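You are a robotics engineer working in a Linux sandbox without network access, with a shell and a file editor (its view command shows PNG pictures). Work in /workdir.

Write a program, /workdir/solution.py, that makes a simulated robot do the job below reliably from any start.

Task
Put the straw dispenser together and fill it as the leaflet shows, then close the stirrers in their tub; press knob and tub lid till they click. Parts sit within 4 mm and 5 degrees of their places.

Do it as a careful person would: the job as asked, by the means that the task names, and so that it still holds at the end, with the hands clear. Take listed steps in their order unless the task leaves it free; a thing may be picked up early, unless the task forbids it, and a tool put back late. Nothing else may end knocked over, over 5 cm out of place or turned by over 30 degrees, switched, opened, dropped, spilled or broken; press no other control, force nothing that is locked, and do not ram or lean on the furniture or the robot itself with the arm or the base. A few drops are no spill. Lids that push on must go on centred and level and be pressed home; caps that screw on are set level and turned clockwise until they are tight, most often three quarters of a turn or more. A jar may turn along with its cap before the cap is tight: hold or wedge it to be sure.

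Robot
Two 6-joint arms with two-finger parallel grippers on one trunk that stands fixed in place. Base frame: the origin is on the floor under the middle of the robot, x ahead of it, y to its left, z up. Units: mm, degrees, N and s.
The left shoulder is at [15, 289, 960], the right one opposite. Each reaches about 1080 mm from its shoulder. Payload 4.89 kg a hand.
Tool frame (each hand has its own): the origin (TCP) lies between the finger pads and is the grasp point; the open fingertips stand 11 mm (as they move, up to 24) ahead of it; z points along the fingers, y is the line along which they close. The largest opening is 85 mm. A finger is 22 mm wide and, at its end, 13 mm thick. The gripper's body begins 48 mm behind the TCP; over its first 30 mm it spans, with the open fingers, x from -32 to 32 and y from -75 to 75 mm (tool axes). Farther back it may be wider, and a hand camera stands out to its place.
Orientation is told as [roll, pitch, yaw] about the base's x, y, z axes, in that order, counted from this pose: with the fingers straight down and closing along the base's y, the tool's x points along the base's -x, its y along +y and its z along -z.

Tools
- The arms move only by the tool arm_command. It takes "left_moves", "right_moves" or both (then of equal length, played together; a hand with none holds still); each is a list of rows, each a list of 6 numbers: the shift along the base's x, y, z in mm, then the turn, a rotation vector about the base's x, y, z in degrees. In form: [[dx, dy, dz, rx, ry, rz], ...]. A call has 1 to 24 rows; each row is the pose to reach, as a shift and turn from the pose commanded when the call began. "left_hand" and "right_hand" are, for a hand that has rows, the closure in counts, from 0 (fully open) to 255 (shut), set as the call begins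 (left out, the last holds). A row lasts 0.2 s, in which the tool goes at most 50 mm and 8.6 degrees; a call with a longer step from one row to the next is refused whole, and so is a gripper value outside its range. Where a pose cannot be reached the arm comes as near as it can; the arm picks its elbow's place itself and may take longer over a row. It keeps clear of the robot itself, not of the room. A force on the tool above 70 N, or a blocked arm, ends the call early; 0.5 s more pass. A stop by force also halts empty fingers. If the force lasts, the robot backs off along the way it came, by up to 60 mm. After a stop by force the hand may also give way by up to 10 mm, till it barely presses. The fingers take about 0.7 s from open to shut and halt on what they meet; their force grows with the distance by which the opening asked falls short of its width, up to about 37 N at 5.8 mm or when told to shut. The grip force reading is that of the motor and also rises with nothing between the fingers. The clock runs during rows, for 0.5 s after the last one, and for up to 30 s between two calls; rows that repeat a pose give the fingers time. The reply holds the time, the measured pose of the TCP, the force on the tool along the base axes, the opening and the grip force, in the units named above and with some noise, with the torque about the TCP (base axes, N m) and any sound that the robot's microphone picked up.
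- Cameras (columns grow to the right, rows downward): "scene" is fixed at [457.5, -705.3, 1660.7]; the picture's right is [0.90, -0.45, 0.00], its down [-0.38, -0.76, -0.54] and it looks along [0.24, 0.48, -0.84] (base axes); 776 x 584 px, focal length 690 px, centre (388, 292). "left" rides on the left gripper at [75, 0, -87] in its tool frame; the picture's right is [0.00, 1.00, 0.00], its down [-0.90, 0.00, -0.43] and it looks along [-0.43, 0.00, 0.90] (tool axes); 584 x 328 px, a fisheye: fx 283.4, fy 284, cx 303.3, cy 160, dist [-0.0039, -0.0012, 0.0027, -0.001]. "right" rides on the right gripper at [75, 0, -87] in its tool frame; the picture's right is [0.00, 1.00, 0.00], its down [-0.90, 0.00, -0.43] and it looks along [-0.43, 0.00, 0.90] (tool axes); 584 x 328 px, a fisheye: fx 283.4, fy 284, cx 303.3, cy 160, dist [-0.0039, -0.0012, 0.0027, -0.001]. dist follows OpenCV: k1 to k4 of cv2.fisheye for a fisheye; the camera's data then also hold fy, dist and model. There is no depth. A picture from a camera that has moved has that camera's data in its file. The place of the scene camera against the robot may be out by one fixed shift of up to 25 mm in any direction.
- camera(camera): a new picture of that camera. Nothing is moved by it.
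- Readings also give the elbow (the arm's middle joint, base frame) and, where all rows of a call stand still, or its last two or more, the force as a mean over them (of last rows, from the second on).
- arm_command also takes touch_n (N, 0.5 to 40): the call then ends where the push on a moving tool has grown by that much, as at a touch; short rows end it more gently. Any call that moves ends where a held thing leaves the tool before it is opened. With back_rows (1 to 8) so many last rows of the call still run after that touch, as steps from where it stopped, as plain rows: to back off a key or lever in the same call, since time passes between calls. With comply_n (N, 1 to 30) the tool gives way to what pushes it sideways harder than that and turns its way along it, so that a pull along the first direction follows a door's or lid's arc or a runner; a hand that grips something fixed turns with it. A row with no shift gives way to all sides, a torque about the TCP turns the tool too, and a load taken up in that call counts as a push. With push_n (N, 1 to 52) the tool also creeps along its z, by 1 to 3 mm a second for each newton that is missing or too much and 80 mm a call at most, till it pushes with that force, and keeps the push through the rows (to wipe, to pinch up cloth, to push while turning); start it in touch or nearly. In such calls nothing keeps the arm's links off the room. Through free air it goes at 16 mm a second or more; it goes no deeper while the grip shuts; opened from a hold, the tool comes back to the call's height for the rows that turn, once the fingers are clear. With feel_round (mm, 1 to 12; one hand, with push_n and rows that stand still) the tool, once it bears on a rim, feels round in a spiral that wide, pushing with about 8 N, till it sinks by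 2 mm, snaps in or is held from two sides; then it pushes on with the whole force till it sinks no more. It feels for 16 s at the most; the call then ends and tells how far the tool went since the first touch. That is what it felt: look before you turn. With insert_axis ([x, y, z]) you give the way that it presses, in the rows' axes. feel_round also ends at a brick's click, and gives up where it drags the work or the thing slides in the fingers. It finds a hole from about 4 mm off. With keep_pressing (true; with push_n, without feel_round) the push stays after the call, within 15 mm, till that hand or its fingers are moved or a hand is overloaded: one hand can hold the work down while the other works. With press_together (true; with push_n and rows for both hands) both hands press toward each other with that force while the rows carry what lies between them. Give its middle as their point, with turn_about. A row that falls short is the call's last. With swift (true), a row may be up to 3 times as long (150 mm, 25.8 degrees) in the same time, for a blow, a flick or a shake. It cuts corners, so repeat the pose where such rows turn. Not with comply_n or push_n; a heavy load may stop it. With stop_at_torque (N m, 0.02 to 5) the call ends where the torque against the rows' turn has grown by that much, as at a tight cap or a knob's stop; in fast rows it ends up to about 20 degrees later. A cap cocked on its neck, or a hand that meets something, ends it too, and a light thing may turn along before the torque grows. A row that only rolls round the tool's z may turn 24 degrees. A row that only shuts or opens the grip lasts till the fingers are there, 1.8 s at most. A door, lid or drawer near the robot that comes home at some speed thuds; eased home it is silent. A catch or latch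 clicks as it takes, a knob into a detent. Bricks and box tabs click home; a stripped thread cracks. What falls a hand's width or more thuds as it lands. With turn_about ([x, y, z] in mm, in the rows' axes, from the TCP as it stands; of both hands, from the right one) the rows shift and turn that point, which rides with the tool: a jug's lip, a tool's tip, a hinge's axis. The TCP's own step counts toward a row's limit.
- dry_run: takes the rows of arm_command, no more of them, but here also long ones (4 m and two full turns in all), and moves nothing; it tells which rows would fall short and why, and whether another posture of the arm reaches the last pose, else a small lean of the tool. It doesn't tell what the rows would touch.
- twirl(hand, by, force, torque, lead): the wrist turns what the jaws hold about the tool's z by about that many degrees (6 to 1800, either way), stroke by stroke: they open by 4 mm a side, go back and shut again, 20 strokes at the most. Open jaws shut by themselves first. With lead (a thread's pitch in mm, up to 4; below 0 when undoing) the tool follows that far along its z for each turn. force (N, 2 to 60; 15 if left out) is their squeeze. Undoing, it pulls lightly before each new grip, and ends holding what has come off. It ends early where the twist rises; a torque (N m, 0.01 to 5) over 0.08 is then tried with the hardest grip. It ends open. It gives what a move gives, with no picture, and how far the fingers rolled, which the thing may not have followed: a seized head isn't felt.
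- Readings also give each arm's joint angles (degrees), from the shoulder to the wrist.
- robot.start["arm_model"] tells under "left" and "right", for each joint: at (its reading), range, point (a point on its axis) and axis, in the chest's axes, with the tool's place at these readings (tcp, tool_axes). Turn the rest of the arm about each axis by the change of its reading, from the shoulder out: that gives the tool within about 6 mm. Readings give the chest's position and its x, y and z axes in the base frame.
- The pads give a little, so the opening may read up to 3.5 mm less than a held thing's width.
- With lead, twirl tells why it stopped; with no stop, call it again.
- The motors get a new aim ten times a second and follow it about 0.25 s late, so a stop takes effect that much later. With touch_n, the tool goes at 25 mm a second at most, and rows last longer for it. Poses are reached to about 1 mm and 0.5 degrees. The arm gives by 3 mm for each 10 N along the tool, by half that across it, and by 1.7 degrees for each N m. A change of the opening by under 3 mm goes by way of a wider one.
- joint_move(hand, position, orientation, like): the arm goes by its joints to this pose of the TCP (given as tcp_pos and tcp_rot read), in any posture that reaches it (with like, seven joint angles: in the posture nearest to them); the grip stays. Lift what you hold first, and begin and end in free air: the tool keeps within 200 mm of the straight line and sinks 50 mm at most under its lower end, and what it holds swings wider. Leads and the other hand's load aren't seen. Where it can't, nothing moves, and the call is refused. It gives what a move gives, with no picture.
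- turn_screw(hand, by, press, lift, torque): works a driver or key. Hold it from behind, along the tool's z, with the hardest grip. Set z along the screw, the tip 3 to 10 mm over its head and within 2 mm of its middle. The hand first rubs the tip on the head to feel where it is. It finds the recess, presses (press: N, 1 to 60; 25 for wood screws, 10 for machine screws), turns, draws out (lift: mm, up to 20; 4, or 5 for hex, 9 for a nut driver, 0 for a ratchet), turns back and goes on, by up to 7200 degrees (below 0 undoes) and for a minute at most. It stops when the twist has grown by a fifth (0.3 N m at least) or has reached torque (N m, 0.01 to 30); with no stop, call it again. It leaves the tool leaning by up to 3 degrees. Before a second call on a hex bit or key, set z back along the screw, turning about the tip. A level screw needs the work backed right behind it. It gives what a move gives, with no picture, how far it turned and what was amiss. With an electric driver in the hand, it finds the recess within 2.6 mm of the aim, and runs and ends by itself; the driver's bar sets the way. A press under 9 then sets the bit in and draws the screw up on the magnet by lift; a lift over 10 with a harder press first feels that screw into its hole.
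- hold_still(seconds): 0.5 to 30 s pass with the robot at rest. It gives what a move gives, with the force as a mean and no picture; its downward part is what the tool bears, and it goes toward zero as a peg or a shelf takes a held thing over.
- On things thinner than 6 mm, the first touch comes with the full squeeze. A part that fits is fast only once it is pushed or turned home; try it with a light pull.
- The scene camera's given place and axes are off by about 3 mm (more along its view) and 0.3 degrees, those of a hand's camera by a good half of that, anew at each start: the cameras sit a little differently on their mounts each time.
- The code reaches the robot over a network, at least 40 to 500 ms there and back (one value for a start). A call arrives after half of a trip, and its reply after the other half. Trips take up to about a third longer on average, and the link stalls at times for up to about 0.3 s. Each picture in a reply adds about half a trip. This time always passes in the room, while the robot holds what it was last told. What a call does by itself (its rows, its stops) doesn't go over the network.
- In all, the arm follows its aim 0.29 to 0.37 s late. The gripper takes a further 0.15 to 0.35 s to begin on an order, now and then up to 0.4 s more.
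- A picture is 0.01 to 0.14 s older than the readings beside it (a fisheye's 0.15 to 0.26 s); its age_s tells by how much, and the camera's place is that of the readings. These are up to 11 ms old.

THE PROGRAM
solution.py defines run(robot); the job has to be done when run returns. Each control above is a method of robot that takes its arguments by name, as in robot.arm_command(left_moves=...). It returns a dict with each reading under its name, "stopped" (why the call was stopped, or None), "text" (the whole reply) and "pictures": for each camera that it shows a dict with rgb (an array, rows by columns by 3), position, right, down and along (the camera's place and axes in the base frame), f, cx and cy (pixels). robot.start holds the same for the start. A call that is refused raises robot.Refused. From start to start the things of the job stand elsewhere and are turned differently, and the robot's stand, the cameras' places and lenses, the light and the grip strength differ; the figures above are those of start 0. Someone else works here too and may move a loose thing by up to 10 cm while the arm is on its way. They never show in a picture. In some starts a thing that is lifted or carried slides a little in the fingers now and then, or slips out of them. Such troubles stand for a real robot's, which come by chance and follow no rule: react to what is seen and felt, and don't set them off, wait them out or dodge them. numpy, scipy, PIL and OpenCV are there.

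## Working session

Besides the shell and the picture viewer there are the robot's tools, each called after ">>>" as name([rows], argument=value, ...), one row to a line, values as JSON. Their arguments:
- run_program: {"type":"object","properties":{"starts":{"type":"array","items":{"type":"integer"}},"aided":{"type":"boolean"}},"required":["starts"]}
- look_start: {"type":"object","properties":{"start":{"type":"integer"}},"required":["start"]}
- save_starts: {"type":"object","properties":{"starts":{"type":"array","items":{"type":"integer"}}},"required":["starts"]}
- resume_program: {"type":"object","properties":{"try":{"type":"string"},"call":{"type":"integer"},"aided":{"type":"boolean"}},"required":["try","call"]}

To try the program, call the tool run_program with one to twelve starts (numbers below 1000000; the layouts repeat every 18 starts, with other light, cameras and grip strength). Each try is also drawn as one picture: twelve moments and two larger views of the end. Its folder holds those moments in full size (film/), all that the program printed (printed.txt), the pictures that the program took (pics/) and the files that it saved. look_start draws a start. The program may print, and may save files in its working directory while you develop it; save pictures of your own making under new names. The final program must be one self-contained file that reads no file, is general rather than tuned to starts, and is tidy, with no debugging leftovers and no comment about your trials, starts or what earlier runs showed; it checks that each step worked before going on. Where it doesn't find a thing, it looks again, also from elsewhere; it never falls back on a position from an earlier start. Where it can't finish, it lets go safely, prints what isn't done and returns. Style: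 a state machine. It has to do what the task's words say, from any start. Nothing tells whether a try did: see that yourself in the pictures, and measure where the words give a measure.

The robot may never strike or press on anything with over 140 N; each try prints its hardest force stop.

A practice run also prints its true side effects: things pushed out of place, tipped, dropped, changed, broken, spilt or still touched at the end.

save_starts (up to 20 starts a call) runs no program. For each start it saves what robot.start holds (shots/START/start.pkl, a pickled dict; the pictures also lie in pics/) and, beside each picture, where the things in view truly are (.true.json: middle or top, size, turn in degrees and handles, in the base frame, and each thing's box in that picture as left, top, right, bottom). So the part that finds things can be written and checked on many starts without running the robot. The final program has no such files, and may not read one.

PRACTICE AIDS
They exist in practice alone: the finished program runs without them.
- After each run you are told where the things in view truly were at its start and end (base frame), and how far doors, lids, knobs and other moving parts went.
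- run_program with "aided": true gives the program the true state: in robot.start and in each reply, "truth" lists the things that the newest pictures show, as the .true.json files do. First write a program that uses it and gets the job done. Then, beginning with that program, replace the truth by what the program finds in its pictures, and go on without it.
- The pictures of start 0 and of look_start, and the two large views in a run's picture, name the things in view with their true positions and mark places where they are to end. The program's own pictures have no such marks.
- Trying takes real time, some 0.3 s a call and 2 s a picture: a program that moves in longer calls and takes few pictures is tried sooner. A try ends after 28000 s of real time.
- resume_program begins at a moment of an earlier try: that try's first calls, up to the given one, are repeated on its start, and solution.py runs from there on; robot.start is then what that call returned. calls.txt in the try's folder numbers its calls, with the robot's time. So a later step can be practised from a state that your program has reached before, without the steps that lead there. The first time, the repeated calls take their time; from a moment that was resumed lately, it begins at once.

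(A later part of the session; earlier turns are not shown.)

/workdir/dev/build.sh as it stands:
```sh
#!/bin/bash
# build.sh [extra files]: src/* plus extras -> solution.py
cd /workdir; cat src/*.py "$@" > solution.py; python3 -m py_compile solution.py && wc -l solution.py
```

View /workdir/runs/040_start166/film.png

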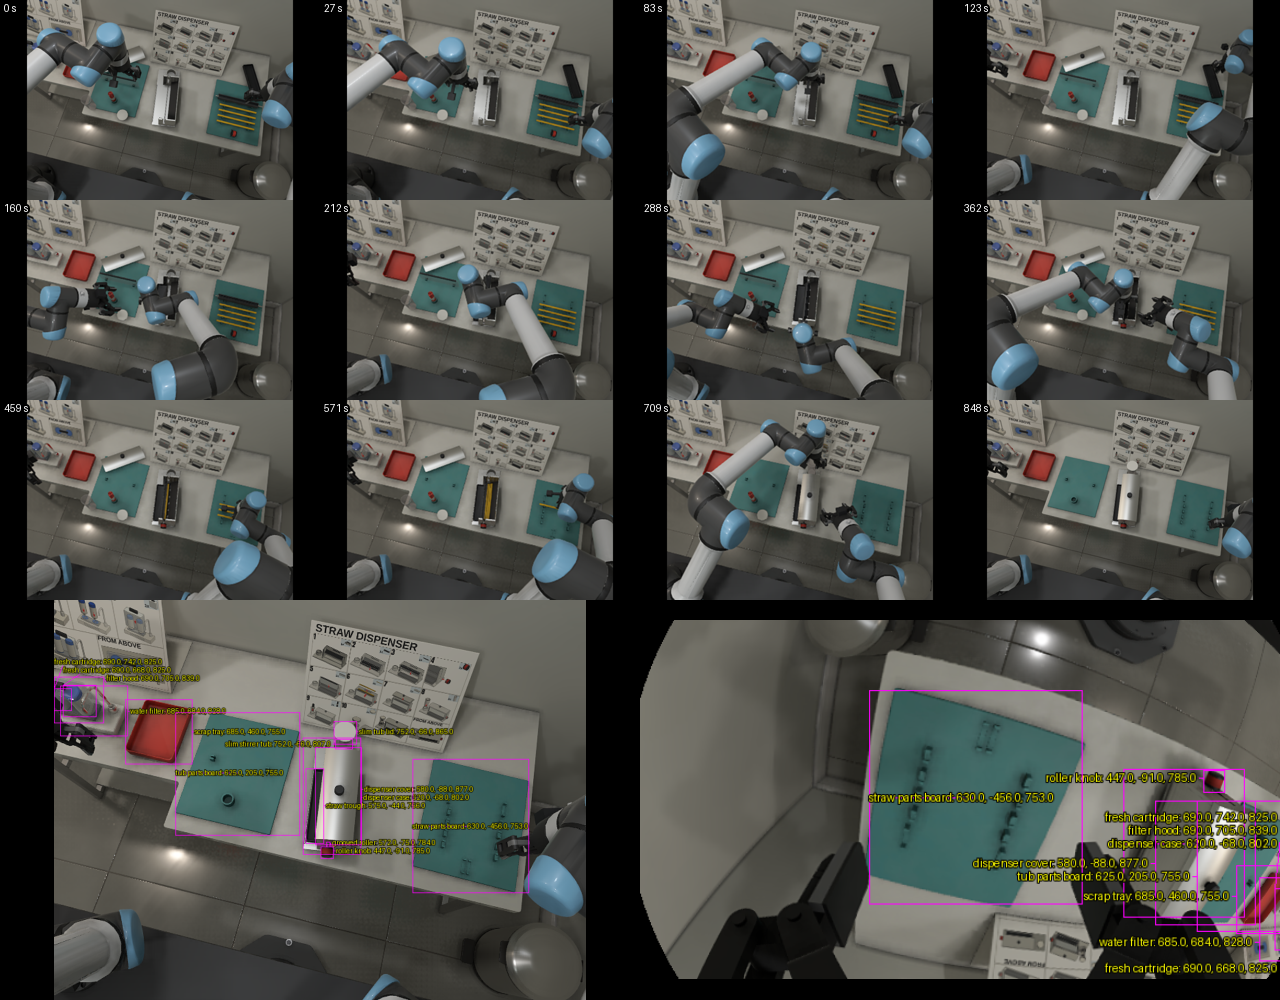

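```bash
cd /workdir; cat > dev/endpos.py <<'E'
import numpy as np,sys
# rows: start, case x y yaw, then x y of trough roller window cover tub knob
REST=dict(trough=(0,-30.5),roller=(6,0),window=(0,-17.6),cover=(0,13.5),tub=(-173,13),knob=(131.5,0))
for l in sys.stdin:
    v=[float(x) for x in l.split()]
    if not v: continue
    a=np.radians(v[3]); R=np.array([[np.cos(a),-np.sin(a)],[np.sin(a),np.cos(a)]]); o=np.array(v[1:3])-R@[-43.75,-0.7]
    print(int(v[0]),*['%s %+.1f %+.1f'%(k,*(R.T@(np.array(v[4+2*i:6+2*i])-o)-r)) for i,(k,r) in enumerate(REST.items())],sep=' | ')
E
python dev/endpos.py <<'E'
162 767 -177 -35 785 -226 807 -205 793 -216 811 -189 668 -90 910 -278
163 761 -16 -92 729 -59 760 -66 743 -60 775 -59 777 113 757 -192
165 745 -77 -80 723 -124 754 -125 736 -121 767 -116 734 54 776 -249
166 620 -68 -173 575 -44 572 -75 nan nan 580 -88 752 -66 447 -91
168 769 -20 -92 738 -62 769 -69 752 -63 784 -63 787 110 765 -195
171 758 27 -89 729 -17 760 -22 743 -17 775 -15 769 157 763 -149
172 738 -18 -90 708 -60 738 -66 722 -60 753 -61 752 112 738 -192
174 762 -21 -98 727 -59 757 -69 741 -62 772 -65 793 106 740 -195
175 594 -75 -54 596 -128 623 -114 606 -119 631 -102 527 38 698 -215
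177 691 -69 -84 666 -116 697 -117 680 -115 711 -110 690 63 711 -243
178 649 -28 -90 618 -71 649 -77 631 -72 664 -71 663 102 648 -203
179 746 -59 -95 712 -100 743 -108 726 -101 758 -102 769 69 732 -234
E
```

```text
162 | trough -0.9 -0.0 | roller -0.9 -0.7 | window -0.1 -0.1 | cover -0.8 +1.2 | tub -1.7 +0.8 | knob -0.2 -1.4
163 | trough +0.3 -0.7 | roller +0.3 +0.0 | window +0.9 +0.4 | cover -1.3 +1.3 | tub -0.2 -2.2 | knob +0.8 +1.4
165 | trough -1.3 -0.0 | roller -0.9 -0.2 | window -2.0 +0.4 | cover -1.5 +0.7 | tub -1.7 -1.8 | knob -0.5 -0.0
166 | trough -2.0 +0.5 | roller -1.3 +0.4 | window +nan +nan | cover -1.6 +0.8 | tub -2.0 +0.4 | knob -0.7 +1.0
168 | trough -0.7 +0.3 | roller -0.8 +1.0 | window -0.2 +1.4 | cover -1.3 +2.3 | tub -1.3 -0.2 | knob -0.2 +1.4
171 | trough -0.3 +0.0 | roller -0.7 +0.4 | window -0.0 +1.1 | cover -1.5 +2.1 | tub -0.5 -0.4 | knob +0.8 +1.2
172 | trough -1.8 -0.2 | roller -1.8 -0.7 | window -1.8 +0.9 | cover -0.7 +0.8 | tub -0.8 +0.3 | knob -1.2 -0.7
174 | trough -1.2 +0.4 | roller -1.5 +1.0 | window -0.2 +1.8 | cover -1.6 +1.8 | tub -0.8 -0.7 | knob +0.1 +1.7
175 | trough +0.3 +0.3 | roller -1.2 -0.2 | window -1.1 +0.7 | cover -0.2 -0.1 | tub -1.6 -1.5 | knob -0.9 +1.1
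177 | trough +0.4 +0.0 | roller -1.4 +0.2 | window +0.8 +1.2 | cover -0.9 +1.4 | tub -2.1 -0.9 | knob -0.1 +1.0
178 | trough -0.8 -1.2 | roller -0.8 -0.7 | window +0.2 -1.1 | cover -0.7 +0.8 | tub -0.8 +0.3 | knob -0.2 -1.7
179 | trough +0.1 -0.5 | roller -0.7 +0.6 | window -0.2 +0.6 | cover -2.0 +1.5 | tub -0.3 -1.9 | knob +0.3 +0.6
```

```bash
cd /workdir; dev/build.sh; cp solution.py /tmp/final_a.py; grep -nE "open\(|pickle|truth|aided|import " solution.py; python -m pyflakes solution.py 2>&1 | head; grep -c print solution.py; awk 'length>120' solution.py | wc -l
```

```text
1883 solution.py
6:import collections
7:import copy
8:import functools
9:import itertools
10:import re
12:import cv2
13:import numpy as np
14:from scipy import fft, optimize
15:from scipy.spatial.transform import Rotation
python3.13: No module named pyflakes
4
0
```

>>> run_program(starts=[1000,1001,1002,1003,1004,1005,1006,1007,1008,1009,1010,1011])

```text
start 1000: the program ran to its end; ended at 814 s after 320 calls; force stops 0; side effects: none; picture: runs/041_start1000/film.png
truly, at the start (base frame, mm): dispenser case middle [738.0, -17.0, 802.0], turned -90.0 degrees; jumbo straw middle [791.0, -338.0, 767.0], turned -179.0 degrees; jumbo straw middle [760.0, -339.0, 767.0], turned -179.0 degrees; jumbo straw middle [729.0, -340.0, 767.0], turned -179.0 degrees; jumbo straw middle [698.0, -340.0, 767.0], turned -179.0 degrees; straw trough middle [988.0, -365.0, 754.0], turned 137.0 degrees; grooved roller middle [833.0, -337.0, 766.0], turned 1.0 degrees; dispenser window middle [792.0, 308.0, 790.0], turned -90.0 degrees; dispenser cover middle [947.0, 335.0, 769.0], turned 82.0 degrees; slim stirrer tub middle [726.0, 417.0, 807.0], turned -59.0 degrees; stirrer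 bundle middle [682.0, 308.0, 805.0], turned -90.0 degrees; roller knob middle [651.0, -341.0, 765.0], turned 1.0 degrees; slim tub lid middle [602.0, 383.0, 751.0], turned -93.0 degrees; straw parts board middle [782.0, -338.0, 753.0], turned -89.0 degrees; tub parts board middle [777.0, 308.0, 755.0], turned -90.0 degrees
truly, at the end (base frame, mm): dispenser case middle [738.0, -17.0, 802.0], turned -90.0 degrees; jumbo straw middle [728.0, -59.0, 802.0], turned -180.0 degrees; jumbo straw middle [752.0, -59.0, 800.0], turned 0.0 degrees; straw trough middle [708.0, -59.0, 756.0], turned 90.0 degrees; grooved roller middle [739.0, -65.0, 784.0], turned 0.0 degrees; dispenser window middle [722.0, -60.0, 822.0], turned -90.0 degrees; dispenser cover middle [752.0, -60.0, 877.0], turned 90.0 degrees; slim stirrer tub middle [751.0, 115.0, 807.0], turned -90.0 degrees; stirrer bundle middle [754.0, 108.0, 809.0], turned -121.0 degrees; roller knob middle [739.0, -192.0, 785.0], turned 0.0 degrees; slim tub lid middle [751.0, 115.0, 865.0], turned -125.0 degrees
The dispenser is put together and filled, and the stirrer tub is closed.

start 1001: the program ran to its end; ended at 880 s after 371 calls; force stops 0; side effects: none; picture: runs/041_start1001/film.png
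truly, at the start (base frame, mm): dispenser case middle [617.0, -96.0, 802.0], turned 34.0 degrees; jumbo straw middle [617.0, -402.0, 767.0], turned -178.0 degrees; jumbo straw middle [586.0, -403.0, 767.0], turned -178.0 degrees; jumbo straw middle [555.0, -404.0, 767.0], turned -178.0 degrees; jumbo straw middle [524.0, -405.0, 767.0], turned -178.0 degrees; straw trough middle [817.0, -437.0, 754.0], turned 30.0 degrees; grooved roller middle [660.0, -401.0, 766.0], turned 2.0 degrees; dispenser window middle [621.0, 254.0, 790.0], turned -87.0 degrees; dispenser cover middle [711.0, 259.0, 771.0], turned -87.0 degrees; slim stirrer tub middle [482.0, 361.0, 807.0], turned -122.0 degrees; stirrer bundle middle [511.0, 249.0, 805.0], turned -87.0 degrees; roller knob middle [478.0, -407.0, 765.0], turned 2.0 degrees; slim tub lid middle [516.0, 161.0, 754.0], turned -87.0 degrees; tub parts board middle [606.0, 254.0, 755.0], turned -87.0 degrees; straw parts board middle [609.0, -402.0, 753.0], turned -88.0 degrees
truly, at the end (base frame, mm): dispenser case middle [518.0, -79.0, 802.0], turned -78.0 degrees; jumbo straw middle [517.0, -125.0, 801.0], turned 12.0 degrees; straw trough middle [499.0, -132.0, 756.0], turned -78.0 degrees; grooved roller middle [529.0, -127.0, 784.0], turned -168.0 degrees; dispenser window middle [511.0, -126.0, 822.0], turned -78.0 degrees; dispenser cover middle [542.0, -117.0, 877.0], turned -78.0 degrees; slim stirrer tub middle [504.0, 52.0, 807.0], turned -170.0 degrees; stirrer bundle middle [504.0, 52.0, 809.0], turned -107.0 degrees; roller knob middle [555.0, -251.0, 785.0], turned 12.0 degrees; slim tub lid middle [504.0, 52.0, 865.0], turned -104.0 degrees; straw parts board middle [608.0, -403.0, 753.0], turned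 -88.0 degrees; scrap tray middle [685.0, 510.0, 755.0], turned -90.0 degrees; tub parts board middle [606.0, 254.0, 755.0], turned -87.0 degrees
knob, choose: no hand can take it to its seat
The dispenser is put together and filled, and the stirrer tub is closed.

start 1002: the program ran to its end; ended at 809 s after 318 calls; force stops 0; side effects: none; picture: runs/041_start1002/film.png
truly, at the start (base frame, mm): dispenser case middle [762.0, -21.0, 802.0], turned -98.0 degrees; jumbo straw middle [723.0, -355.0, 767.0], turned 179.0 degrees; jumbo straw middle [692.0, -355.0, 767.0], turned 179.0 degrees; jumbo straw middle [661.0, -355.0, 767.0], turned 179.0 degrees; jumbo straw middle [630.0, -354.0, 767.0], turned 179.0 degrees; straw trough middle [912.0, -310.0, 754.0], turned 175.0 degrees; grooved roller middle [766.0, -356.0, 766.0], turned -1.0 degrees; dispenser window middle [740.0, 305.0, 790.0], turned -90.0 degrees; dispenser cover middle [830.0, 305.0, 771.0], turned -90.0 degrees; slim stirrer tub middle [692.0, 408.0, 807.0], turned 77.0 degrees; stirrer bundle middle [630.0, 305.0, 805.0], turned -90.0 degrees; roller knob middle [584.0, -354.0, 765.0], turned 0.0 degrees; slim tub lid middle [604.0, 238.0, 754.0], turned -13.0 degrees; tub parts board middle [725.0, 305.0, 755.0], turned -90.0 degrees; straw parts board middle [715.0, -355.0, 753.0], turned -91.0 degrees
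truly, at the end (base frame, mm): dispenser case middle [762.0, -21.0, 802.0], turned -98.0 degrees; jumbo straw middle [747.0, -62.0, 801.0], turned -8.0 degrees; jumbo straw middle [770.0, -66.0, 800.0], turned -8.0 degrees; jumbo straw middle [760.0, -64.0, 795.0], turned 173.0 degrees; straw trough middle [727.0, -60.0, 756.0], turned -98.0 degrees; grooved roller middle [757.0, -69.0, 784.0], turned 173.0 degrees; dispenser window middle [740.0, -63.0, 822.0], turned -97.0 degrees; dispenser cover middle [772.0, -65.0, 877.0], turned -97.0 degrees; slim stirrer tub middle [793.0, 106.0, 807.0], turned 39.0 degrees; stirrer bundle middle [793.0, 106.0, 809.0], turned -98.0 degrees; roller knob middle [741.0, -195.0, 785.0], turned -7.0 degrees; slim tub lid middle [793.0, 106.0, 865.0], turned -20.0 degrees; straw parts board middle [715.0, -355.0, 753.0], turned -91.0 degrees; tub parts board middle [725.0, 305.0, 755.0], turned -90.0 degrees; scrap tray middle [785.0, 560.0, 755.0], turned -90.0 degrees
window, thread: it caught on the way in
The dispenser is put together and filled, and the stirrer tub is closed.

start 1003: the program ran to its end; ended at 866 s after 328 calls; force stops 0; side effects: none; picture: runs/041_start1003/film.png
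truly, at the start (base frame, mm): dispenser case middle [594.0, -75.0, 802.0], turned -54.0 degrees; jumbo straw middle [634.0, -395.0, 767.0], turned -180.0 degrees; jumbo straw middle [603.0, -395.0, 767.0], turned -180.0 degrees; jumbo straw middle [572.0, -395.0, 767.0], turned -180.0 degrees; jumbo straw middle [541.0, -395.0, 767.0], turned -180.0 degrees; straw trough middle [747.0, -395.0, 756.0], turned -90.0 degrees; grooved roller middle [676.0, -395.0, 766.0], turned 0.0 degrees; dispenser window middle [640.0, 255.0, 790.0], turned -90.0 degrees; dispenser cover middle [734.0, 239.0, 771.0], turned 81.0 degrees; slim stirrer tub middle [551.0, 358.0, 807.0], turned 158.0 degrees; stirrer bundle middle [530.0, 255.0, 805.0], turned -90.0 degrees; roller knob middle [494.0, -395.0, 765.0], turned 0.0 degrees; slim tub lid middle [530.0, 167.0, 754.0], turned -90.0 degrees; straw parts board middle [625.0, -395.0, 753.0], turned -90.0 degrees; tub parts board middle [625.0, 255.0, 755.0], turned -90.0 degrees; dispenser leaflet middle [919.0, -24.0, 873.0], turned -91.0 degrees
truly, at the end (base frame, mm): dispenser case middle [593.0, -75.0, 802.0], turned -54.0 degrees; jumbo straw middle [612.0, -118.0, 801.0], turned -144.0 degrees; jumbo straw middle [637.0, -97.0, 805.0], turned -144.0 degrees; jumbo straw middle [630.0, -102.0, 800.0], turned 36.0 degrees; straw trough middle [594.0, -126.0, 756.0], turned -54.0 degrees; grooved roller middle [623.0, -114.0, 784.0], turned 36.0 degrees; dispenser window middle [606.0, -120.0, 822.0], turned -54.0 degrees; dispenser cover middle [631.0, -101.0, 877.0], turned 126.0 degrees; slim stirrer tub middle [527.0, 39.0, 807.0], turned 129.0 degrees; stirrer bundle middle [531.0, 36.0, 809.0], turned -112.0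 degrees; roller knob middle [698.0, -216.0, 785.0], turned 36.0 degrees; slim tub lid middle [527.0, 39.0, 865.0], turned -117.0 degrees; straw parts board middle [626.0, -395.0, 753.0], turned -90.0 degrees; scrap tray middle [685.0, 510.0, 755.0], turned -90.0 degrees; fresh cartridge middle [690.0, 718.0, 825.0], turned -90.0 degrees; filter hood middle [690.0, 755.0, 839.0], turned -90.0 degrees
The dispenser is put together and filled, and the stirrer tub is closed.

start 1004: the program ran to its end; ended at 866 s after 348 calls; force stops 0; side effects: none; picture: runs/041_start1004/film.png
truly, at the start (base frame, mm): dispenser case middle [717.0, 7.0, 802.0], turned 156.0 degrees; jumbo straw middle [725.0, -323.0, 767.0], turned -179.0 degrees; jumbo straw middle [694.0, -324.0, 767.0], turned -179.0 degrees; jumbo straw middle [663.0, -324.0, 767.0], turned -179.0 degrees; jumbo straw middle [632.0, -325.0, 767.0], turned -179.0 degrees; straw trough middle [839.0, -260.0, 756.0], turned -94.0 degrees; grooved roller middle [767.0, -322.0, 766.0], turned 1.0 degrees; dispenser window middle [740.0, 305.0, 790.0], turned -90.0 degrees; dispenser cover middle [893.0, 377.0, 771.0], turned 180.0 degrees; slim stirrer tub middle [666.0, 406.0, 807.0], turned -117.0 degrees; stirrer bundle middle [630.0, 305.0, 805.0], turned -90.0 degrees; roller knob middle [585.0, -326.0, 765.0], turned 1.0 degrees; slim tub lid middle [559.0, 250.0, 753.0], turned 46.0 degrees; straw parts board middle [716.0, -323.0, 753.0], turned -89.0 degrees; tub parts board middle [725.0, 305.0, 755.0], turned -90.0 degrees
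truly, at the end (base frame, mm): dispenser case middle [690.0, -7.0, 802.0], turned -129.0 degrees; jumbo straw middle [654.0, -35.0, 801.0], turned -39.0 degrees; jumbo straw middle [667.0, -41.0, 795.0], turned -37.0 degrees; straw trough middle [640.0, -21.0, 756.0], turned -129.0 degrees; grooved roller middle [660.0, -45.0, 784.0], turned 141.0 degrees; dispenser window middle [650.0, -31.0, 822.0], turned -129.0 degrees; dispenser cover middle [674.0, -50.0, 877.0], turned -129.0 degrees; slim stirrer tub middle [782.0, 86.0, 807.0], turned -158.0 degrees; stirrer bundle middle [783.0, 83.0, 809.0], turned -100.0 degrees; roller knob middle [580.0, -143.0, 785.0], turned -39.0 degrees; slim tub lid middle [782.0, 86.0, 865.0], turned 36.0 degrees; straw parts board middle [716.0, -323.0, 753.0], turned -89.0 degrees; tub parts board middle [725.0, 305.0, 755.0], turned -90.0 degrees; scrap tray middle [785.0, 560.0, 755.0], turned -90.0 degrees
The dispenser is put together and filled, and the stirrer tub is closed.

start 1005: the program ran to its end; ended at 890 s after 349 calls; force stops 0; side effects: none; picture: runs/041_start1005/film.png
truly, at the start (base frame, mm): dispenser case middle [691.0, -69.0, 802.0], turned -84.0 degrees; jumbo straw middle [634.0, -395.0, 767.0], turned -180.0 degrees; jumbo straw middle [603.0, -395.0, 767.0], turned -180.0 degrees; jumbo straw middle [572.0, -395.0, 767.0], turned -180.0 degrees; jumbo straw middle [541.0, -395.0, 767.0], turned -180.0 degrees; straw trough middle [844.0, -396.0, 754.0], turned 18.0 degrees; grooved roller middle [676.0, -395.0, 766.0], turned 0.0 degrees; dispenser window middle [640.0, 255.0, 790.0], turned -90.0 degrees; dispenser cover middle [730.0, 255.0, 771.0],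 turned -90.0 degrees; slim stirrer tub middle [508.0, 357.0, 807.0], turned -32.0 degrees; stirrer bundle middle [530.0, 255.0, 805.0], turned -90.0 degrees; roller knob middle [494.0, -395.0, 765.0], turned 0.0 degrees; slim tub lid middle [450.0, 163.0, 751.0], turned -89.0 degrees; straw parts board middle [625.0, -395.0, 753.0], turned -90.0 degrees; tub parts board middle [625.0, 255.0, 755.0], turned -90.0 degrees
truly, at the end (base frame, mm): dispenser case middle [691.0, -69.0, 802.0], turned -84.0 degrees; jumbo straw middle [717.0, -110.0, 805.0], turned -174.0 degrees; jumbo straw middle [709.0, -110.0, 800.0], turned -174.0 degrees; jumbo straw middle [700.0, -109.0, 804.0], turned 6.0 degrees; straw trough middle [666.0, -115.0, 756.0], turned 96.0 degrees; grooved roller middle [697.0, -117.0, 785.0], turned -174.0 degrees; dispenser window middle [680.0, -113.0, 822.0], turned -84.0 degrees; dispenser cover middle [712.0, -109.0, 877.0], turned -84.0 degrees; slim stirrer tub middle [690.0, 63.0, 807.0], turned -53.0 degrees; stirrer bundle middle [688.0, 62.0, 809.0], turned -111.0 degrees; roller knob middle [711.0, -243.0, 785.0], turned 6.0 degrees; slim tub lid middle [690.0, 63.0, 865.0], turned -110.0 degrees; straw parts board middle [625.0, -395.0, 753.0], turned -90.0 degrees; scrap tray middle [685.0, 510.0, 755.0], turned -90.0 degrees; fresh cartridge middle [690.0, 718.0, 825.0], turned -90.0 degrees; filter hood middle [690.0, 755.0, 839.0], turned -90.0 degrees
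roller, align: it has slid too far in the fingers
The dispenser is put together and filled, and the stirrer tub is closed.

start 1006: the program ran to its end; ended at 1238 s after 476 calls; force stops 0; side effects: none; picture: runs/041_start1006/film.png
truly, at the start (base frame, mm): dispenser case middle [768.0, -48.0, 802.0], turned -178.0 degrees; jumbo straw middle [784.0, -345.0, 767.0], turned -180.0 degrees; jumbo straw middle [753.0, -345.0, 767.0], turned -180.0 degrees; jumbo straw middle [722.0, -345.0, 767.0], turned -180.0 degrees; jumbo straw middle [691.0, -345.0, 767.0], turned -180.0 degrees; straw trough middle [967.0, -301.0, 755.0], turned -15.0 degrees; grooved roller middle [826.0, -345.0, 766.0], turned 0.0 degrees; dispenser window middle [774.0, 287.0, 790.0], turned -90.0 degrees; dispenser cover middle [935.0, 335.0, 770.0], turned 48.0 degrees; slim stirrer tub middle [658.0, 414.0, 807.0], turned -80.0 degrees; stirrer bundle middle [664.0, 286.0, 805.0], turned -90.0 degrees; roller knob middle [644.0, -345.0, 765.0], turned 0.0 degrees; slim tub lid middle [707.0, 198.0, 754.0], turned 130.0 degrees; tub parts board middle [759.0, 287.0, 755.0], turned -90.0 degrees; straw parts board middle [775.0, -345.0, 753.0], turned -90.0 degrees
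truly, at the end (base frame, mm): dispenser case middle [648.0, -25.0, 802.0], turned -91.0 degrees; jumbo straw middle [637.0, -68.0, 801.0], turned 179.0 degrees; jumbo straw middle [651.0, -68.0, 795.0], turned -1.0 degrees; straw trough middle [617.0, -68.0, 756.0], turned -91.0 degrees; grooved roller middle [649.0, -74.0, 784.0], turned 179.0 degrees; dispenser window middle [631.0, -69.0, 822.0], turned -91.0 degrees; dispenser cover middle [663.0, -70.0, 877.0], turned 89.0 degrees; slim stirrer tub middle [663.0, 105.0, 807.0], turned -110.0 degrees; stirrer bundle middle [664.0, 105.0, 809.0], turned -120.0 degrees; roller knob middle [647.0, -200.0, 785.0], turned -1.0 degrees; slim tub lid middle [663.0, 105.0, 865.0], turned 129.0 degrees
trough, insert: it caught 111.7 mm short of its seat
trough, insert: it caught 112.0 mm short of its seat
trough, insert: it caught 111.8 mm short of its seat
trough, insert: it caught 110.6 mm short of its seat
trough, insert: it caught 110.4 mm short of its seat
knob, insert: it caught 12.0 mm short of its seat
knob, insert: it caught 11.7 mm short of its seat
cover, pick: the left arm was stopped: stopped in row 7 (left hand): the held thing left the tool; the commanded pose is now the measured one
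tub, carry: the left arm was stopped: stopped in row 12 (left hand): the held thing left the tool; the commanded pose is now the measured one
The dispenser is put together and filled, and the stirrer tub is closed.

start 1007: the program ran to its end; ended at 979 s after 354 calls; force stops 0; side effects: none; picture: runs/041_start1007/film.png
truly, at the start (base frame, mm): dispenser case middle [775.0, -48.0, 802.0], turned 178.0 degrees; jumbo straw middle [787.0, -378.0, 767.0], turned 176.0 degrees; jumbo straw middle [756.0, -376.0, 767.0], turned 176.0 degrees; jumbo straw middle [725.0, -373.0, 767.0], turned 176.0 degrees; jumbo straw middle [694.0, -371.0, 767.0], turned 176.0 degrees; straw trough middle [966.0, -391.0, 755.0], turned 23.0 degrees; grooved roller middle [829.0, -382.0, 766.0], turned -4.0 degrees; dispenser window middle [790.0, 255.0, 790.0], turned -90.0 degrees; dispenser cover middle [946.0, 288.0, 769.0], turned 86.0 degrees; slim stirrer tub middle [708.0, 369.0, 807.0], turned -14.0 degrees; stirrer bundle middle [680.0, 255.0, 805.0], turned -90.0 degrees; roller knob middle [648.0, -367.0, 765.0], turned -4.0 degrees; slim tub lid middle [628.0, 166.0, 754.0], turned 1.0 degrees; straw parts board middle [778.0, -378.0, 753.0], turned -94.0 degrees; tub parts board middle [775.0, 255.0, 755.0], turned -90.0 degrees
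truly, at the end (base frame, mm): dispenser case middle [747.0, -61.0, 802.0], turned -95.0 degrees; jumbo straw middle [734.0, -102.0, 802.0], turned 175.0 degrees; jumbo straw middle [757.0, -104.0, 800.0], turned -5.0 degrees; jumbo straw middle [747.0, -102.0, 795.0], turned -5.0 degrees; straw trough middle [714.0, -101.0, 756.0], turned 85.0 degrees; grooved roller middle [744.0, -110.0, 784.0], turned 175.0 degrees; dispenser window middle [728.0, -103.0, 822.0], turned -95.0 degrees; dispenser cover middle [759.0, -105.0, 877.0], turned 85.0 degrees; slim stirrer tub middle [771.0, 67.0, 807.0], turned -48.0 degrees; stirrer bundle middle [773.0, 66.0, 809.0], turned -88.0 degrees; roller knob middle [733.0, -236.0, 785.0], turned -5.0 degrees; slim tub lid middle [771.0, 67.0, 865.0], turned -2.0 degrees; straw parts board middle [779.0, -377.0, 753.0], turned -94.0 degrees
The dispenser is put together and filled, and the stirrer tub is closed.

start 1008: the program ran to its end; ended at 910 s after 378 calls; force stops 0; side effects: none; picture: runs/041_start1008/film.png
truly, at the start (base frame, mm): dispenser case middle [757.0, -228.0, 802.0], turned 3.0 degrees; jumbo straw middle [775.0, -484.0, 767.0], turned -176.0 degrees; jumbo straw middle [744.0, -486.0, 767.0], turned -176.0 degrees; jumbo straw middle [713.0, -489.0, 767.0], turned -176.0 degrees; jumbo straw middle [682.0, -491.0, 767.0], turned -176.0 degrees; straw trough middle [963.0, -456.0, 754.0], turned 171.0 degrees; grooved roller middle [817.0, -481.0, 766.0], turned 4.0 degrees; dispenser window middle [778.0, 130.0, 790.0], turned -89.0 degrees; dispenser cover middle [928.0, 129.0, 771.0], turned -172.0 degrees; slim stirrer tub middle [665.0, 190.0, 807.0],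 turned 92.0 degrees; stirrer bundle middle [668.0, 128.0, 805.0], turned -89.0 degrees; roller knob middle [635.0, -494.0, 765.0], turned 4.0 degrees; slim tub lid middle [631.0, 13.0, 754.0], turned -67.0 degrees; tub parts board middle [763.0, 130.0, 755.0], turned -89.0 degrees; straw parts board middle [766.0, -485.0, 753.0], turned -86.0 degrees
truly, at the end (base frame, mm): dispenser case middle [765.0, -176.0, 802.0], turned -36.0 degrees; jumbo straw middle [796.0, -210.0, 802.0], turned 54.0 degrees; jumbo straw middle [815.0, -184.0, 805.0], turned -125.0 degrees; jumbo straw middle [810.0, -191.0, 800.0], turned 55.0 degrees; straw trough middle [783.0, -225.0, 756.0], turned 144.0 degrees; grooved roller middle [805.0, -203.0, 784.0], turned 55.0 degrees; dispenser window middle [792.0, -215.0, 822.0], turned -35.0 degrees; dispenser cover middle [810.0, -188.0, 877.0], turned 144.0 degrees; slim stirrer tub middle [666.0, -89.0, 807.0], turned 69.0 degrees; stirrer bundle middle [664.0, -88.0, 809.0], turned -94.0 degrees; roller knob middle [908.0, -276.0, 785.0], turned 55.0 degrees; slim tub lid middle [666.0, -89.0, 865.0], turned -76.0 degrees; straw parts board middle [766.0, -485.0, 753.0], turned -86.0 degrees; fresh cartridge middle [840.0, 618.0, 825.0], turned -90.0 degrees
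tub, carry: the left arm was stopped: stopped in row 10 (left hand): the held thing left the tool; the commanded pose is now the measured one
The dispenser is put together and filled, and the stirrer tub is closed.

start 1009: the program ran to its end; ended at 853 s after 335 calls; force stops 0; side effects: none; picture: runs/041_start1009/film.png
truly, at the start (base frame, mm): dispenser case middle [808.0, -19.0, 802.0], turned 40.0 degrees; jumbo straw middle [823.0, -350.0, 767.0], turned 178.0 degrees; jumbo straw middle [792.0, -349.0, 767.0], turned 178.0 degrees; jumbo straw middle [761.0, -348.0, 767.0], turned 178.0 degrees; jumbo straw middle [730.0, -347.0, 767.0], turned 178.0 degrees; straw trough middle [987.0, -363.0, 755.0], turned 75.0 degrees; grooved roller middle [865.0, -351.0, 766.0], turned -2.0 degrees; dispenser window middle [839.0, 319.0, 790.0], turned -83.0 degrees; dispenser cover middle [928.0, 330.0, 771.0], turned -83.0 degrees; slim stirrer tub middle [740.0, 412.0, 807.0], turned 20.0 degrees; stirrer bundle middle [729.0, 307.0, 805.0], turned -83.0 degrees; roller knob middle [683.0, -346.0, 765.0], turned -2.0 degrees; slim tub lid middle [702.0, 190.0, 754.0], turned -178.0 degrees
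truly, at the end (base frame, mm): dispenser case middle [760.0, -16.0, 802.0], turned -91.0 degrees; jumbo straw middle [781.0, -60.0, 805.0], turned 179.0 degrees; jumbo straw middle [773.0, -59.0, 800.0], turned -1.0 degrees; straw trough middle [730.0, -58.0, 756.0], turned 89.0 degrees; grooved roller middle [760.0, -66.0, 784.0], turned 179.0 degrees; dispenser cover middle [776.0, -59.0, 877.0], turned -91.0 degrees; slim stirrer tub middle [777.0, 114.0, 807.0], turned -11.0 degrees; stirrer bundle middle [775.0, 113.0, 809.0], turned -88.0 degrees; roller knob middle [758.0, -192.0, 785.0], turned -1.0 degrees; slim tub lid middle [777.0, 114.0, 865.0], turned -179.0 degrees
The dispenser is put together and filled, and the stirrer tub is closed.

start 1010: the program ran to its end; ended at 864 s after 329 calls; force stops 0; side effects: none; picture: runs/041_start1010/film.png
truly, at the start (base frame, mm): dispenser case middle [808.0, -69.0, 802.0], turned 150.0 degrees; jumbo straw middle [841.0, -391.0, 767.0], turned 180.0 degrees; jumbo straw middle [810.0, -391.0, 767.0], turned 180.0 degrees; jumbo straw middle [779.0, -390.0, 767.0], turned 180.0 degrees; jumbo straw middle [748.0, -390.0, 767.0], turned 180.0 degrees; straw trough middle [1033.0, -376.0, 754.0], turned -171.0 degrees; grooved roller middle [884.0, -391.0, 766.0], turned 0.0 degrees; dispenser window middle [844.0, 262.0, 790.0], turned -87.0 degrees; dispenser cover middle [934.0, 266.0, 771.0], turned -87.0 degrees; slim stirrer tub middle [787.0, 241.0, 807.0], turned 0.0 degrees; stirrer bundle middle [734.0, 257.0, 805.0], turned -87.0 degrees; roller knob middle [702.0, -390.0, 765.0], turned 0.0 degrees; slim tub lid middle [661.0, 219.0, 752.0], turned -164.0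 degrees; tub parts board middle [829.0, 261.0, 755.0], turned -87.0 degrees
truly, at the end (base frame, mm): dispenser case middle [713.0, -62.0, 802.0], turned -91.0 degrees; jumbo straw middle [702.0, -105.0, 801.0], turned -1.0 degrees; jumbo straw middle [726.0, -105.0, 800.0], turned -1.0 degrees; jumbo straw middle [716.0, -104.0, 795.0], turned -179.0 degrees; straw trough middle [682.0, -106.0, 756.0], turned -91.0 degrees; grooved roller middle [713.0, -111.0, 784.0], turned 179.0 degrees; dispenser window middle [696.0, -105.0, 822.0], turned -91.0 degrees; dispenser cover middle [728.0, -105.0, 877.0], turned -91.0 degrees; slim stirrer tub middle [728.0, 69.0, 807.0], turned -3.0 degrees; stirrer bundle middle [726.0, 66.0, 809.0], turned -88.0 degrees; roller knob middle [712.0, -237.0, 785.0], turned -1.0 degrees; slim tub lid middle [728.0, 69.0, 865.0], turned 133.0 degrees
The dispenser is put together and filled, and the stirrer tub is closed.

start 1011: the program ran to its end; ended at 894 s after 368 calls; force stops 0; side effects: none; picture: runs/041_start1011/film.png
truly, at the start (base frame, mm): dispenser case middle [770.0, -112.0, 802.0], turned 158.0 degrees; jumbo straw middle [784.0, -395.0, 767.0], turned -180.0 degrees; jumbo straw middle [753.0, -395.0, 767.0], turned -180.0 degrees; jumbo straw middle [722.0, -395.0, 767.0], turned -180.0 degrees; jumbo straw middle [691.0, -395.0, 767.0], turned -180.0 degrees; straw trough middle [897.0, -395.0, 756.0], turned -90.0 degrees; grooved roller middle [826.0, -395.0, 766.0], turned 0.0 degrees; dispenser window middle [796.0, 242.0, 790.0], turned -88.0 degrees; dispenser cover middle [982.0, 257.0, 769.0], turned -21.0 degrees; slim stirrer tub middle [713.0, 328.0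, 807.0], turned -54.0 degrees; stirrer bundle middle [686.0, 239.0, 805.0], turned -88.0 degrees; roller knob middle [644.0, -395.0, 765.0], turned 0.0 degrees; slim tub lid middle [629.0, 309.0, 754.0], turned -163.0 degrees; tub parts board middle [781.0, 242.0, 755.0], turned -88.0 degrees; straw parts board middle [775.0, -395.0, 753.0], turned -90.0 degrees; scrap tray middle [835.0, 510.0, 755.0], turned -90.0 degrees
truly, at the end (base frame, mm): dispenser case middle [746.0, -76.0, 802.0], turned -81.0 degrees; jumbo straw middle [743.0, -118.0, 801.0], turned -170.0 degrees; jumbo straw middle [757.0, -116.0, 795.0], turned -168.0 degrees; jumbo straw middle [775.0, -114.0, 805.0], turned -170.0 degrees; jumbo straw middle [767.0, -114.0, 800.0], turned 10.0 degrees; straw trough middle [724.0, -125.0, 756.0], turned 99.0 degrees; grooved roller middle [755.0, -123.0, 784.0], turned -170.0 degrees; dispenser window middle [737.0, -120.0, 822.0], turned -81.0 degrees; dispenser cover middle [770.0, -115.0, 877.0], turned -81.0 degrees; slim stirrer tub middle [737.0, 56.0, 807.0], turned -73.0 degrees; stirrer bundle middle [738.0, 54.0, 809.0], turned -113.0 degrees; roller knob middle [777.0, -248.0, 785.0], turned 10.0 degrees; slim tub lid middle [737.0, 56.0, 865.0], turned -153.0 degrees; straw parts board middle [775.0, -395.0, 753.0], turned -90.0 degrees
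roller, choose: no hand can take it to its seat
The dispenser is put together and filled, and the stirrer tub is closed.
```

```bash
cd /workdir; python dev/endpos.py <<'E'
1000 738 -17 -90 708 -59 739 -65 722 -60 752 -60 751 115 739 -192
1001 518 -79 -78 499 -132 529 -127 511 -126 542 -117 504 52 555 -251
1002 762 -21 -98 727 -60 757 -69 740 -63 772 -65 793 106 741 -195
1003 593 -75 -54 594 -126 623 -114 606 -120 631 -101 527 39 698 -216
1004 690 -7 -129 640 -21 660 -45 650 -31 674 -50 782 86 580 -143
1005 691 -69 -84 666 -115 697 -117 680 -113 712 -109 690 63 711 -243
1006 648 -25 -91 617 -68 649 -74 631 -69 663 -70 663 105 647 -200
1007 747 -61 -95 714 -101 744 -110 728 -103 759 -105 771 67 733 -236
1008 765 -176 -36 783 -225 805 -203 792 -215 810 -188 666 -89 908 -276
1009 760 -16 -91 730 -58 760 -66 nan nan 776 -59 777 114 758 -192
1010 713 -62 -91 682 -106 713 -111 696 -105 728 -105 728 69 712 -237
1011 746 -76 -81 724 -125 755 -123 737 -120 770 -115 737 56 777 -248
E
dev/build.sh dev/trace.py
```

```text
1000 | trough -1.8 -0.2 | roller -1.8 +0.3 | window -0.8 +0.9 | cover -0.7 -0.2 | tub -2.8 -0.7 | knob -0.2 +0.3
1001 | trough +4.1 +0.2 | roller -0.5 +0.1 | window +0.8 +0.3 | cover -1.6 +1.4 | tub -1.8 -0.2 | knob +0.7 -0.3
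1002 | trough -0.3 +0.6 | roller -1.5 +1.0 | window +0.9 +1.0 | cover -1.6 +1.8 | tub -0.8 -0.7 | knob -0.0 +2.7
1003 | trough -1.9 +0.6 | roller -0.6 +0.6 | window +0.3 +1.0 | cover -0.4 +1.3 | tub -1.8 -0.1 | knob +0.5 +1.4
1004 | trough -1.4 -0.2 | roller -1.3 -0.1 | window +0.1 +0.9 | cover -0.3 +0.4 | tub -0.9 -0.7 | knob -0.3 -0.6
1005 | trough -0.6 +0.1 | roller -1.4 +0.2 | window -1.1 +1.4 | cover -1.8 +2.5 | tub -2.1 -0.9 | knob -0.1 +1.0
1006 | trough -0.2 -0.4 | roller -0.8 +1.2 | window +0.5 +0.7 | cover +1.0 +1.6 | tub -1.0 -1.0 | knob -0.3 +1.4
1007 | trough -1.0 +0.4 | roller -0.7 +0.6 | window -0.3 +1.6 | cover -1.0 +1.6 | tub -0.4 -0.9 | knob +0.3 +0.6
1008 | trough -0.4 +0.7 | roller -1.5 +1.0 | window +1.0 +1.2 | cover -0.3 +2.5 | tub -2.0 -1.5 | knob -0.8 +2.5
1009 | trough -1.2 +0.5 | roller +0.2 +0.2 | window +nan +nan | cover -1.0 +2.5 | tub -1.0 +1.0 | knob +0.8 +0.4
1010 | trough +0.8 -0.4 | roller -0.8 +0.2 | window -0.5 +0.7 | cover -1.0 +1.5 | tub -2.0 -1.0 | knob -0.3 +1.4
1011 | trough +1.2 +0.4 | roller -1.9 +0.8 | window -1.7 +1.1 | cover -1.5 +3.4 | tub -2.5 -1.9 | knob -0.5 +3.0
1974 solution.py
```

>>> run_program(starts=[1006,1001,1011], aided=true)

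```text
start 1006: the program ran to its end; ended at 983 s after 390 calls; force stops 0; side effects: none; picture: runs/042_start1006/film.png
truly, at the start (base frame, mm): dispenser case middle [768.0, -48.0, 802.0], turned -178.0 degrees; jumbo straw middle [784.0, -345.0, 767.0], turned -180.0 degrees; jumbo straw middle [753.0, -345.0, 767.0], turned -180.0 degrees; jumbo straw middle [722.0, -345.0, 767.0], turned -180.0 degrees; jumbo straw middle [691.0, -345.0, 767.0], turned -180.0 degrees; straw trough middle [967.0, -301.0, 755.0], turned -15.0 degrees; grooved roller middle [826.0, -345.0, 766.0], turned 0.0 degrees; dispenser window middle [774.0, 287.0, 790.0], turned -90.0 degrees; dispenser cover middle [935.0, 335.0, 770.0], turned 48.0 degrees; slim stirrer tub middle [658.0, 414.0, 807.0], turned -80.0 degrees; stirrer bundle middle [664.0, 286.0, 805.0], turned -90.0 degrees; roller knob middle [644.0, -345.0, 765.0], turned 0.0 degrees; slim tub lid middle [707.0, 198.0, 754.0], turned 130.0 degrees; tub parts board middle [759.0, 287.0, 755.0], turned -90.0 degrees; straw parts board middle [775.0, -345.0, 753.0], turned -90.0 degrees
truly, at the end (base frame, mm): dispenser case middle [647.0, -31.0, 802.0], turned -90.0 degrees; jumbo straw middle [637.0, -73.0, 801.0], turned 180.0 degrees; straw trough middle [617.0, -76.0, 756.0], turned -90.0 degrees; grooved roller middle [648.0, -80.0, 784.0], turned 180.0 degrees; dispenser window middle [630.0, -75.0, 822.0], turned -90.0 degrees; dispenser cover middle [663.0, -73.0, 877.0], turned 90.0 degrees; slim stirrer tub middle [661.0, 99.0, 807.0], turned -112.0 degrees; stirrer bundle middle [662.0, 99.0, 809.0], turned -125.0 degrees; roller knob middle [648.0, -206.0, 785.0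], turned 0.0 degrees; slim tub lid middle [661.0, 99.0, 865.0], turned 131.0 degrees; straw parts board middle [776.0, -345.0, 753.0], turned -90.0 degrees
window, thread: it caught on the way in
cover, carry: the left arm was stopped: stopped in row 9 (left hand): the held thing left the tool; the commanded pose is now the measured one
The dispenser is put together and filled, and the stirrer tub is closed.

start 1001: the program ran to its end; ended at 846 s after 376 calls; force stops 0; side effects: none; picture: runs/042_start1001/film.png
truly, at the start (base frame, mm): dispenser case middle [617.0, -96.0, 802.0], turned 34.0 degrees; jumbo straw middle [617.0, -402.0, 767.0], turned -178.0 degrees; jumbo straw middle [586.0, -403.0, 767.0], turned -178.0 degrees; jumbo straw middle [555.0, -404.0, 767.0], turned -178.0 degrees; jumbo straw middle [524.0, -405.0, 767.0], turned -178.0 degrees; straw trough middle [817.0, -437.0, 754.0], turned 30.0 degrees; grooved roller middle [660.0, -401.0, 766.0], turned 2.0 degrees; dispenser window middle [621.0, 254.0, 790.0], turned -87.0 degrees; dispenser cover middle [711.0, 259.0, 771.0], turned -87.0 degrees; slim stirrer tub middle [482.0, 361.0, 807.0], turned -122.0 degrees; stirrer bundle middle [511.0, 249.0, 805.0], turned -87.0 degrees; roller knob middle [478.0, -407.0, 765.0], turned 2.0 degrees; slim tub lid middle [516.0, 161.0, 754.0], turned -87.0 degrees; tub parts board middle [606.0, 254.0, 755.0], turned -87.0 degrees; straw parts board middle [609.0, -402.0, 753.0], turned -88.0 degrees
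truly, at the end (base frame, mm): dispenser case middle [518.0, -79.0, 802.0], turned -77.0 degrees; jumbo straw middle [518.0, -123.0, 801.0], turned 13.0 degrees; straw trough middle [499.0, -129.0, 756.0], turned -77.0 degrees; grooved roller middle [530.0, -126.0, 784.0], turned -167.0 degrees; dispenser window middle [512.0, -125.0, 822.0], turned -77.0 degrees; dispenser cover middle [543.0, -118.0, 877.0], turned -77.0 degrees; slim stirrer tub middle [503.0, 52.0, 807.0], turned -169.0 degrees; stirrer bundle middle [503.0, 51.0, 809.0], turned -103.0 degrees; roller knob middle [558.0, -250.0, 785.0], turned 13.0 degrees; slim tub lid middle [503.0, 52.0, 865.0], turned -93.0 degrees; straw parts board middle [608.0, -403.0, 753.0], turned -88.0 degrees; scrap tray middle [685.0, 510.0, 755.0], turned -90.0 degrees; tub parts board middle [606.0, 254.0, 755.0], turned -87.0 degrees
knob, choose: no hand can take it to its seat
The dispenser is put together and filled, and the stirrer tub is closed.

start 1011: the program ran to its end; ended at 821 s after 346 calls; force stops 0; side effects: none; picture: runs/042_start1011/film.png
truly, at the start (base frame, mm): dispenser case middle [770.0, -112.0, 802.0], turned 158.0 degrees; jumbo straw middle [784.0, -395.0, 767.0], turned -180.0 degrees; jumbo straw middle [753.0, -395.0, 767.0], turned -180.0 degrees; jumbo straw middle [722.0, -395.0, 767.0], turned -180.0 degrees; jumbo straw middle [691.0, -395.0, 767.0], turned -180.0 degrees; straw trough middle [897.0, -395.0, 756.0], turned -90.0 degrees; grooved roller middle [826.0, -395.0, 766.0], turned 0.0 degrees; dispenser window middle [796.0, 242.0, 790.0], turned -88.0 degrees; dispenser cover middle [982.0, 257.0, 769.0], turned -21.0 degrees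; slim stirrer tub middle [713.0, 328.0, 807.0], turned -54.0 degrees; stirrer bundle middle [686.0, 239.0, 805.0], turned -88.0 degrees; roller knob middle [644.0, -395.0, 765.0], turned 0.0 degrees; slim tub lid middle [629.0, 309.0, 754.0], turned -163.0 degrees; tub parts board middle [781.0, 242.0, 755.0], turned -88.0 degrees; straw parts board middle [775.0, -395.0, 753.0], turned -90.0 degrees; scrap tray middle [835.0, 510.0, 755.0], turned -90.0 degrees
truly, at the end (base frame, mm): dispenser case middle [745.0, -77.0, 802.0], turned -80.0 degrees; jumbo straw middle [743.0, -121.0, 802.0], turned -170.0 degrees; jumbo straw middle [751.0, -118.0, 795.0], turned 10.0 degrees; jumbo straw middle [775.0, -115.0, 805.0], turned -170.0 degrees; jumbo straw middle [766.0, -114.0, 800.0], turned 10.0 degrees; straw trough middle [723.0, -124.0, 756.0], turned -80.0 degrees; grooved roller middle [755.0, -124.0, 784.0], turned 10.0 degrees; dispenser window middle [737.0, -123.0, 822.0], turned -80.0 degrees; dispenser cover middle [769.0, -116.0, 877.0], turned -80.0 degrees; slim stirrer tub middle [736.0, 54.0, 807.0], turned -74.0 degrees; stirrer bundle middle [735.0, 52.0, 809.0], turned -106.0 degrees; roller knob middle [777.0, -249.0, 785.0], turned 10.0 degrees; slim tub lid middle [736.0, 54.0, 865.0], turned 177.0 degrees; straw parts board middle [774.0, -395.0, 753.0], turned -90.0 degrees
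roller, align: it has slid too far in the fingers
The dispenser is put together and filled, and the stirrer tub is closed.
```

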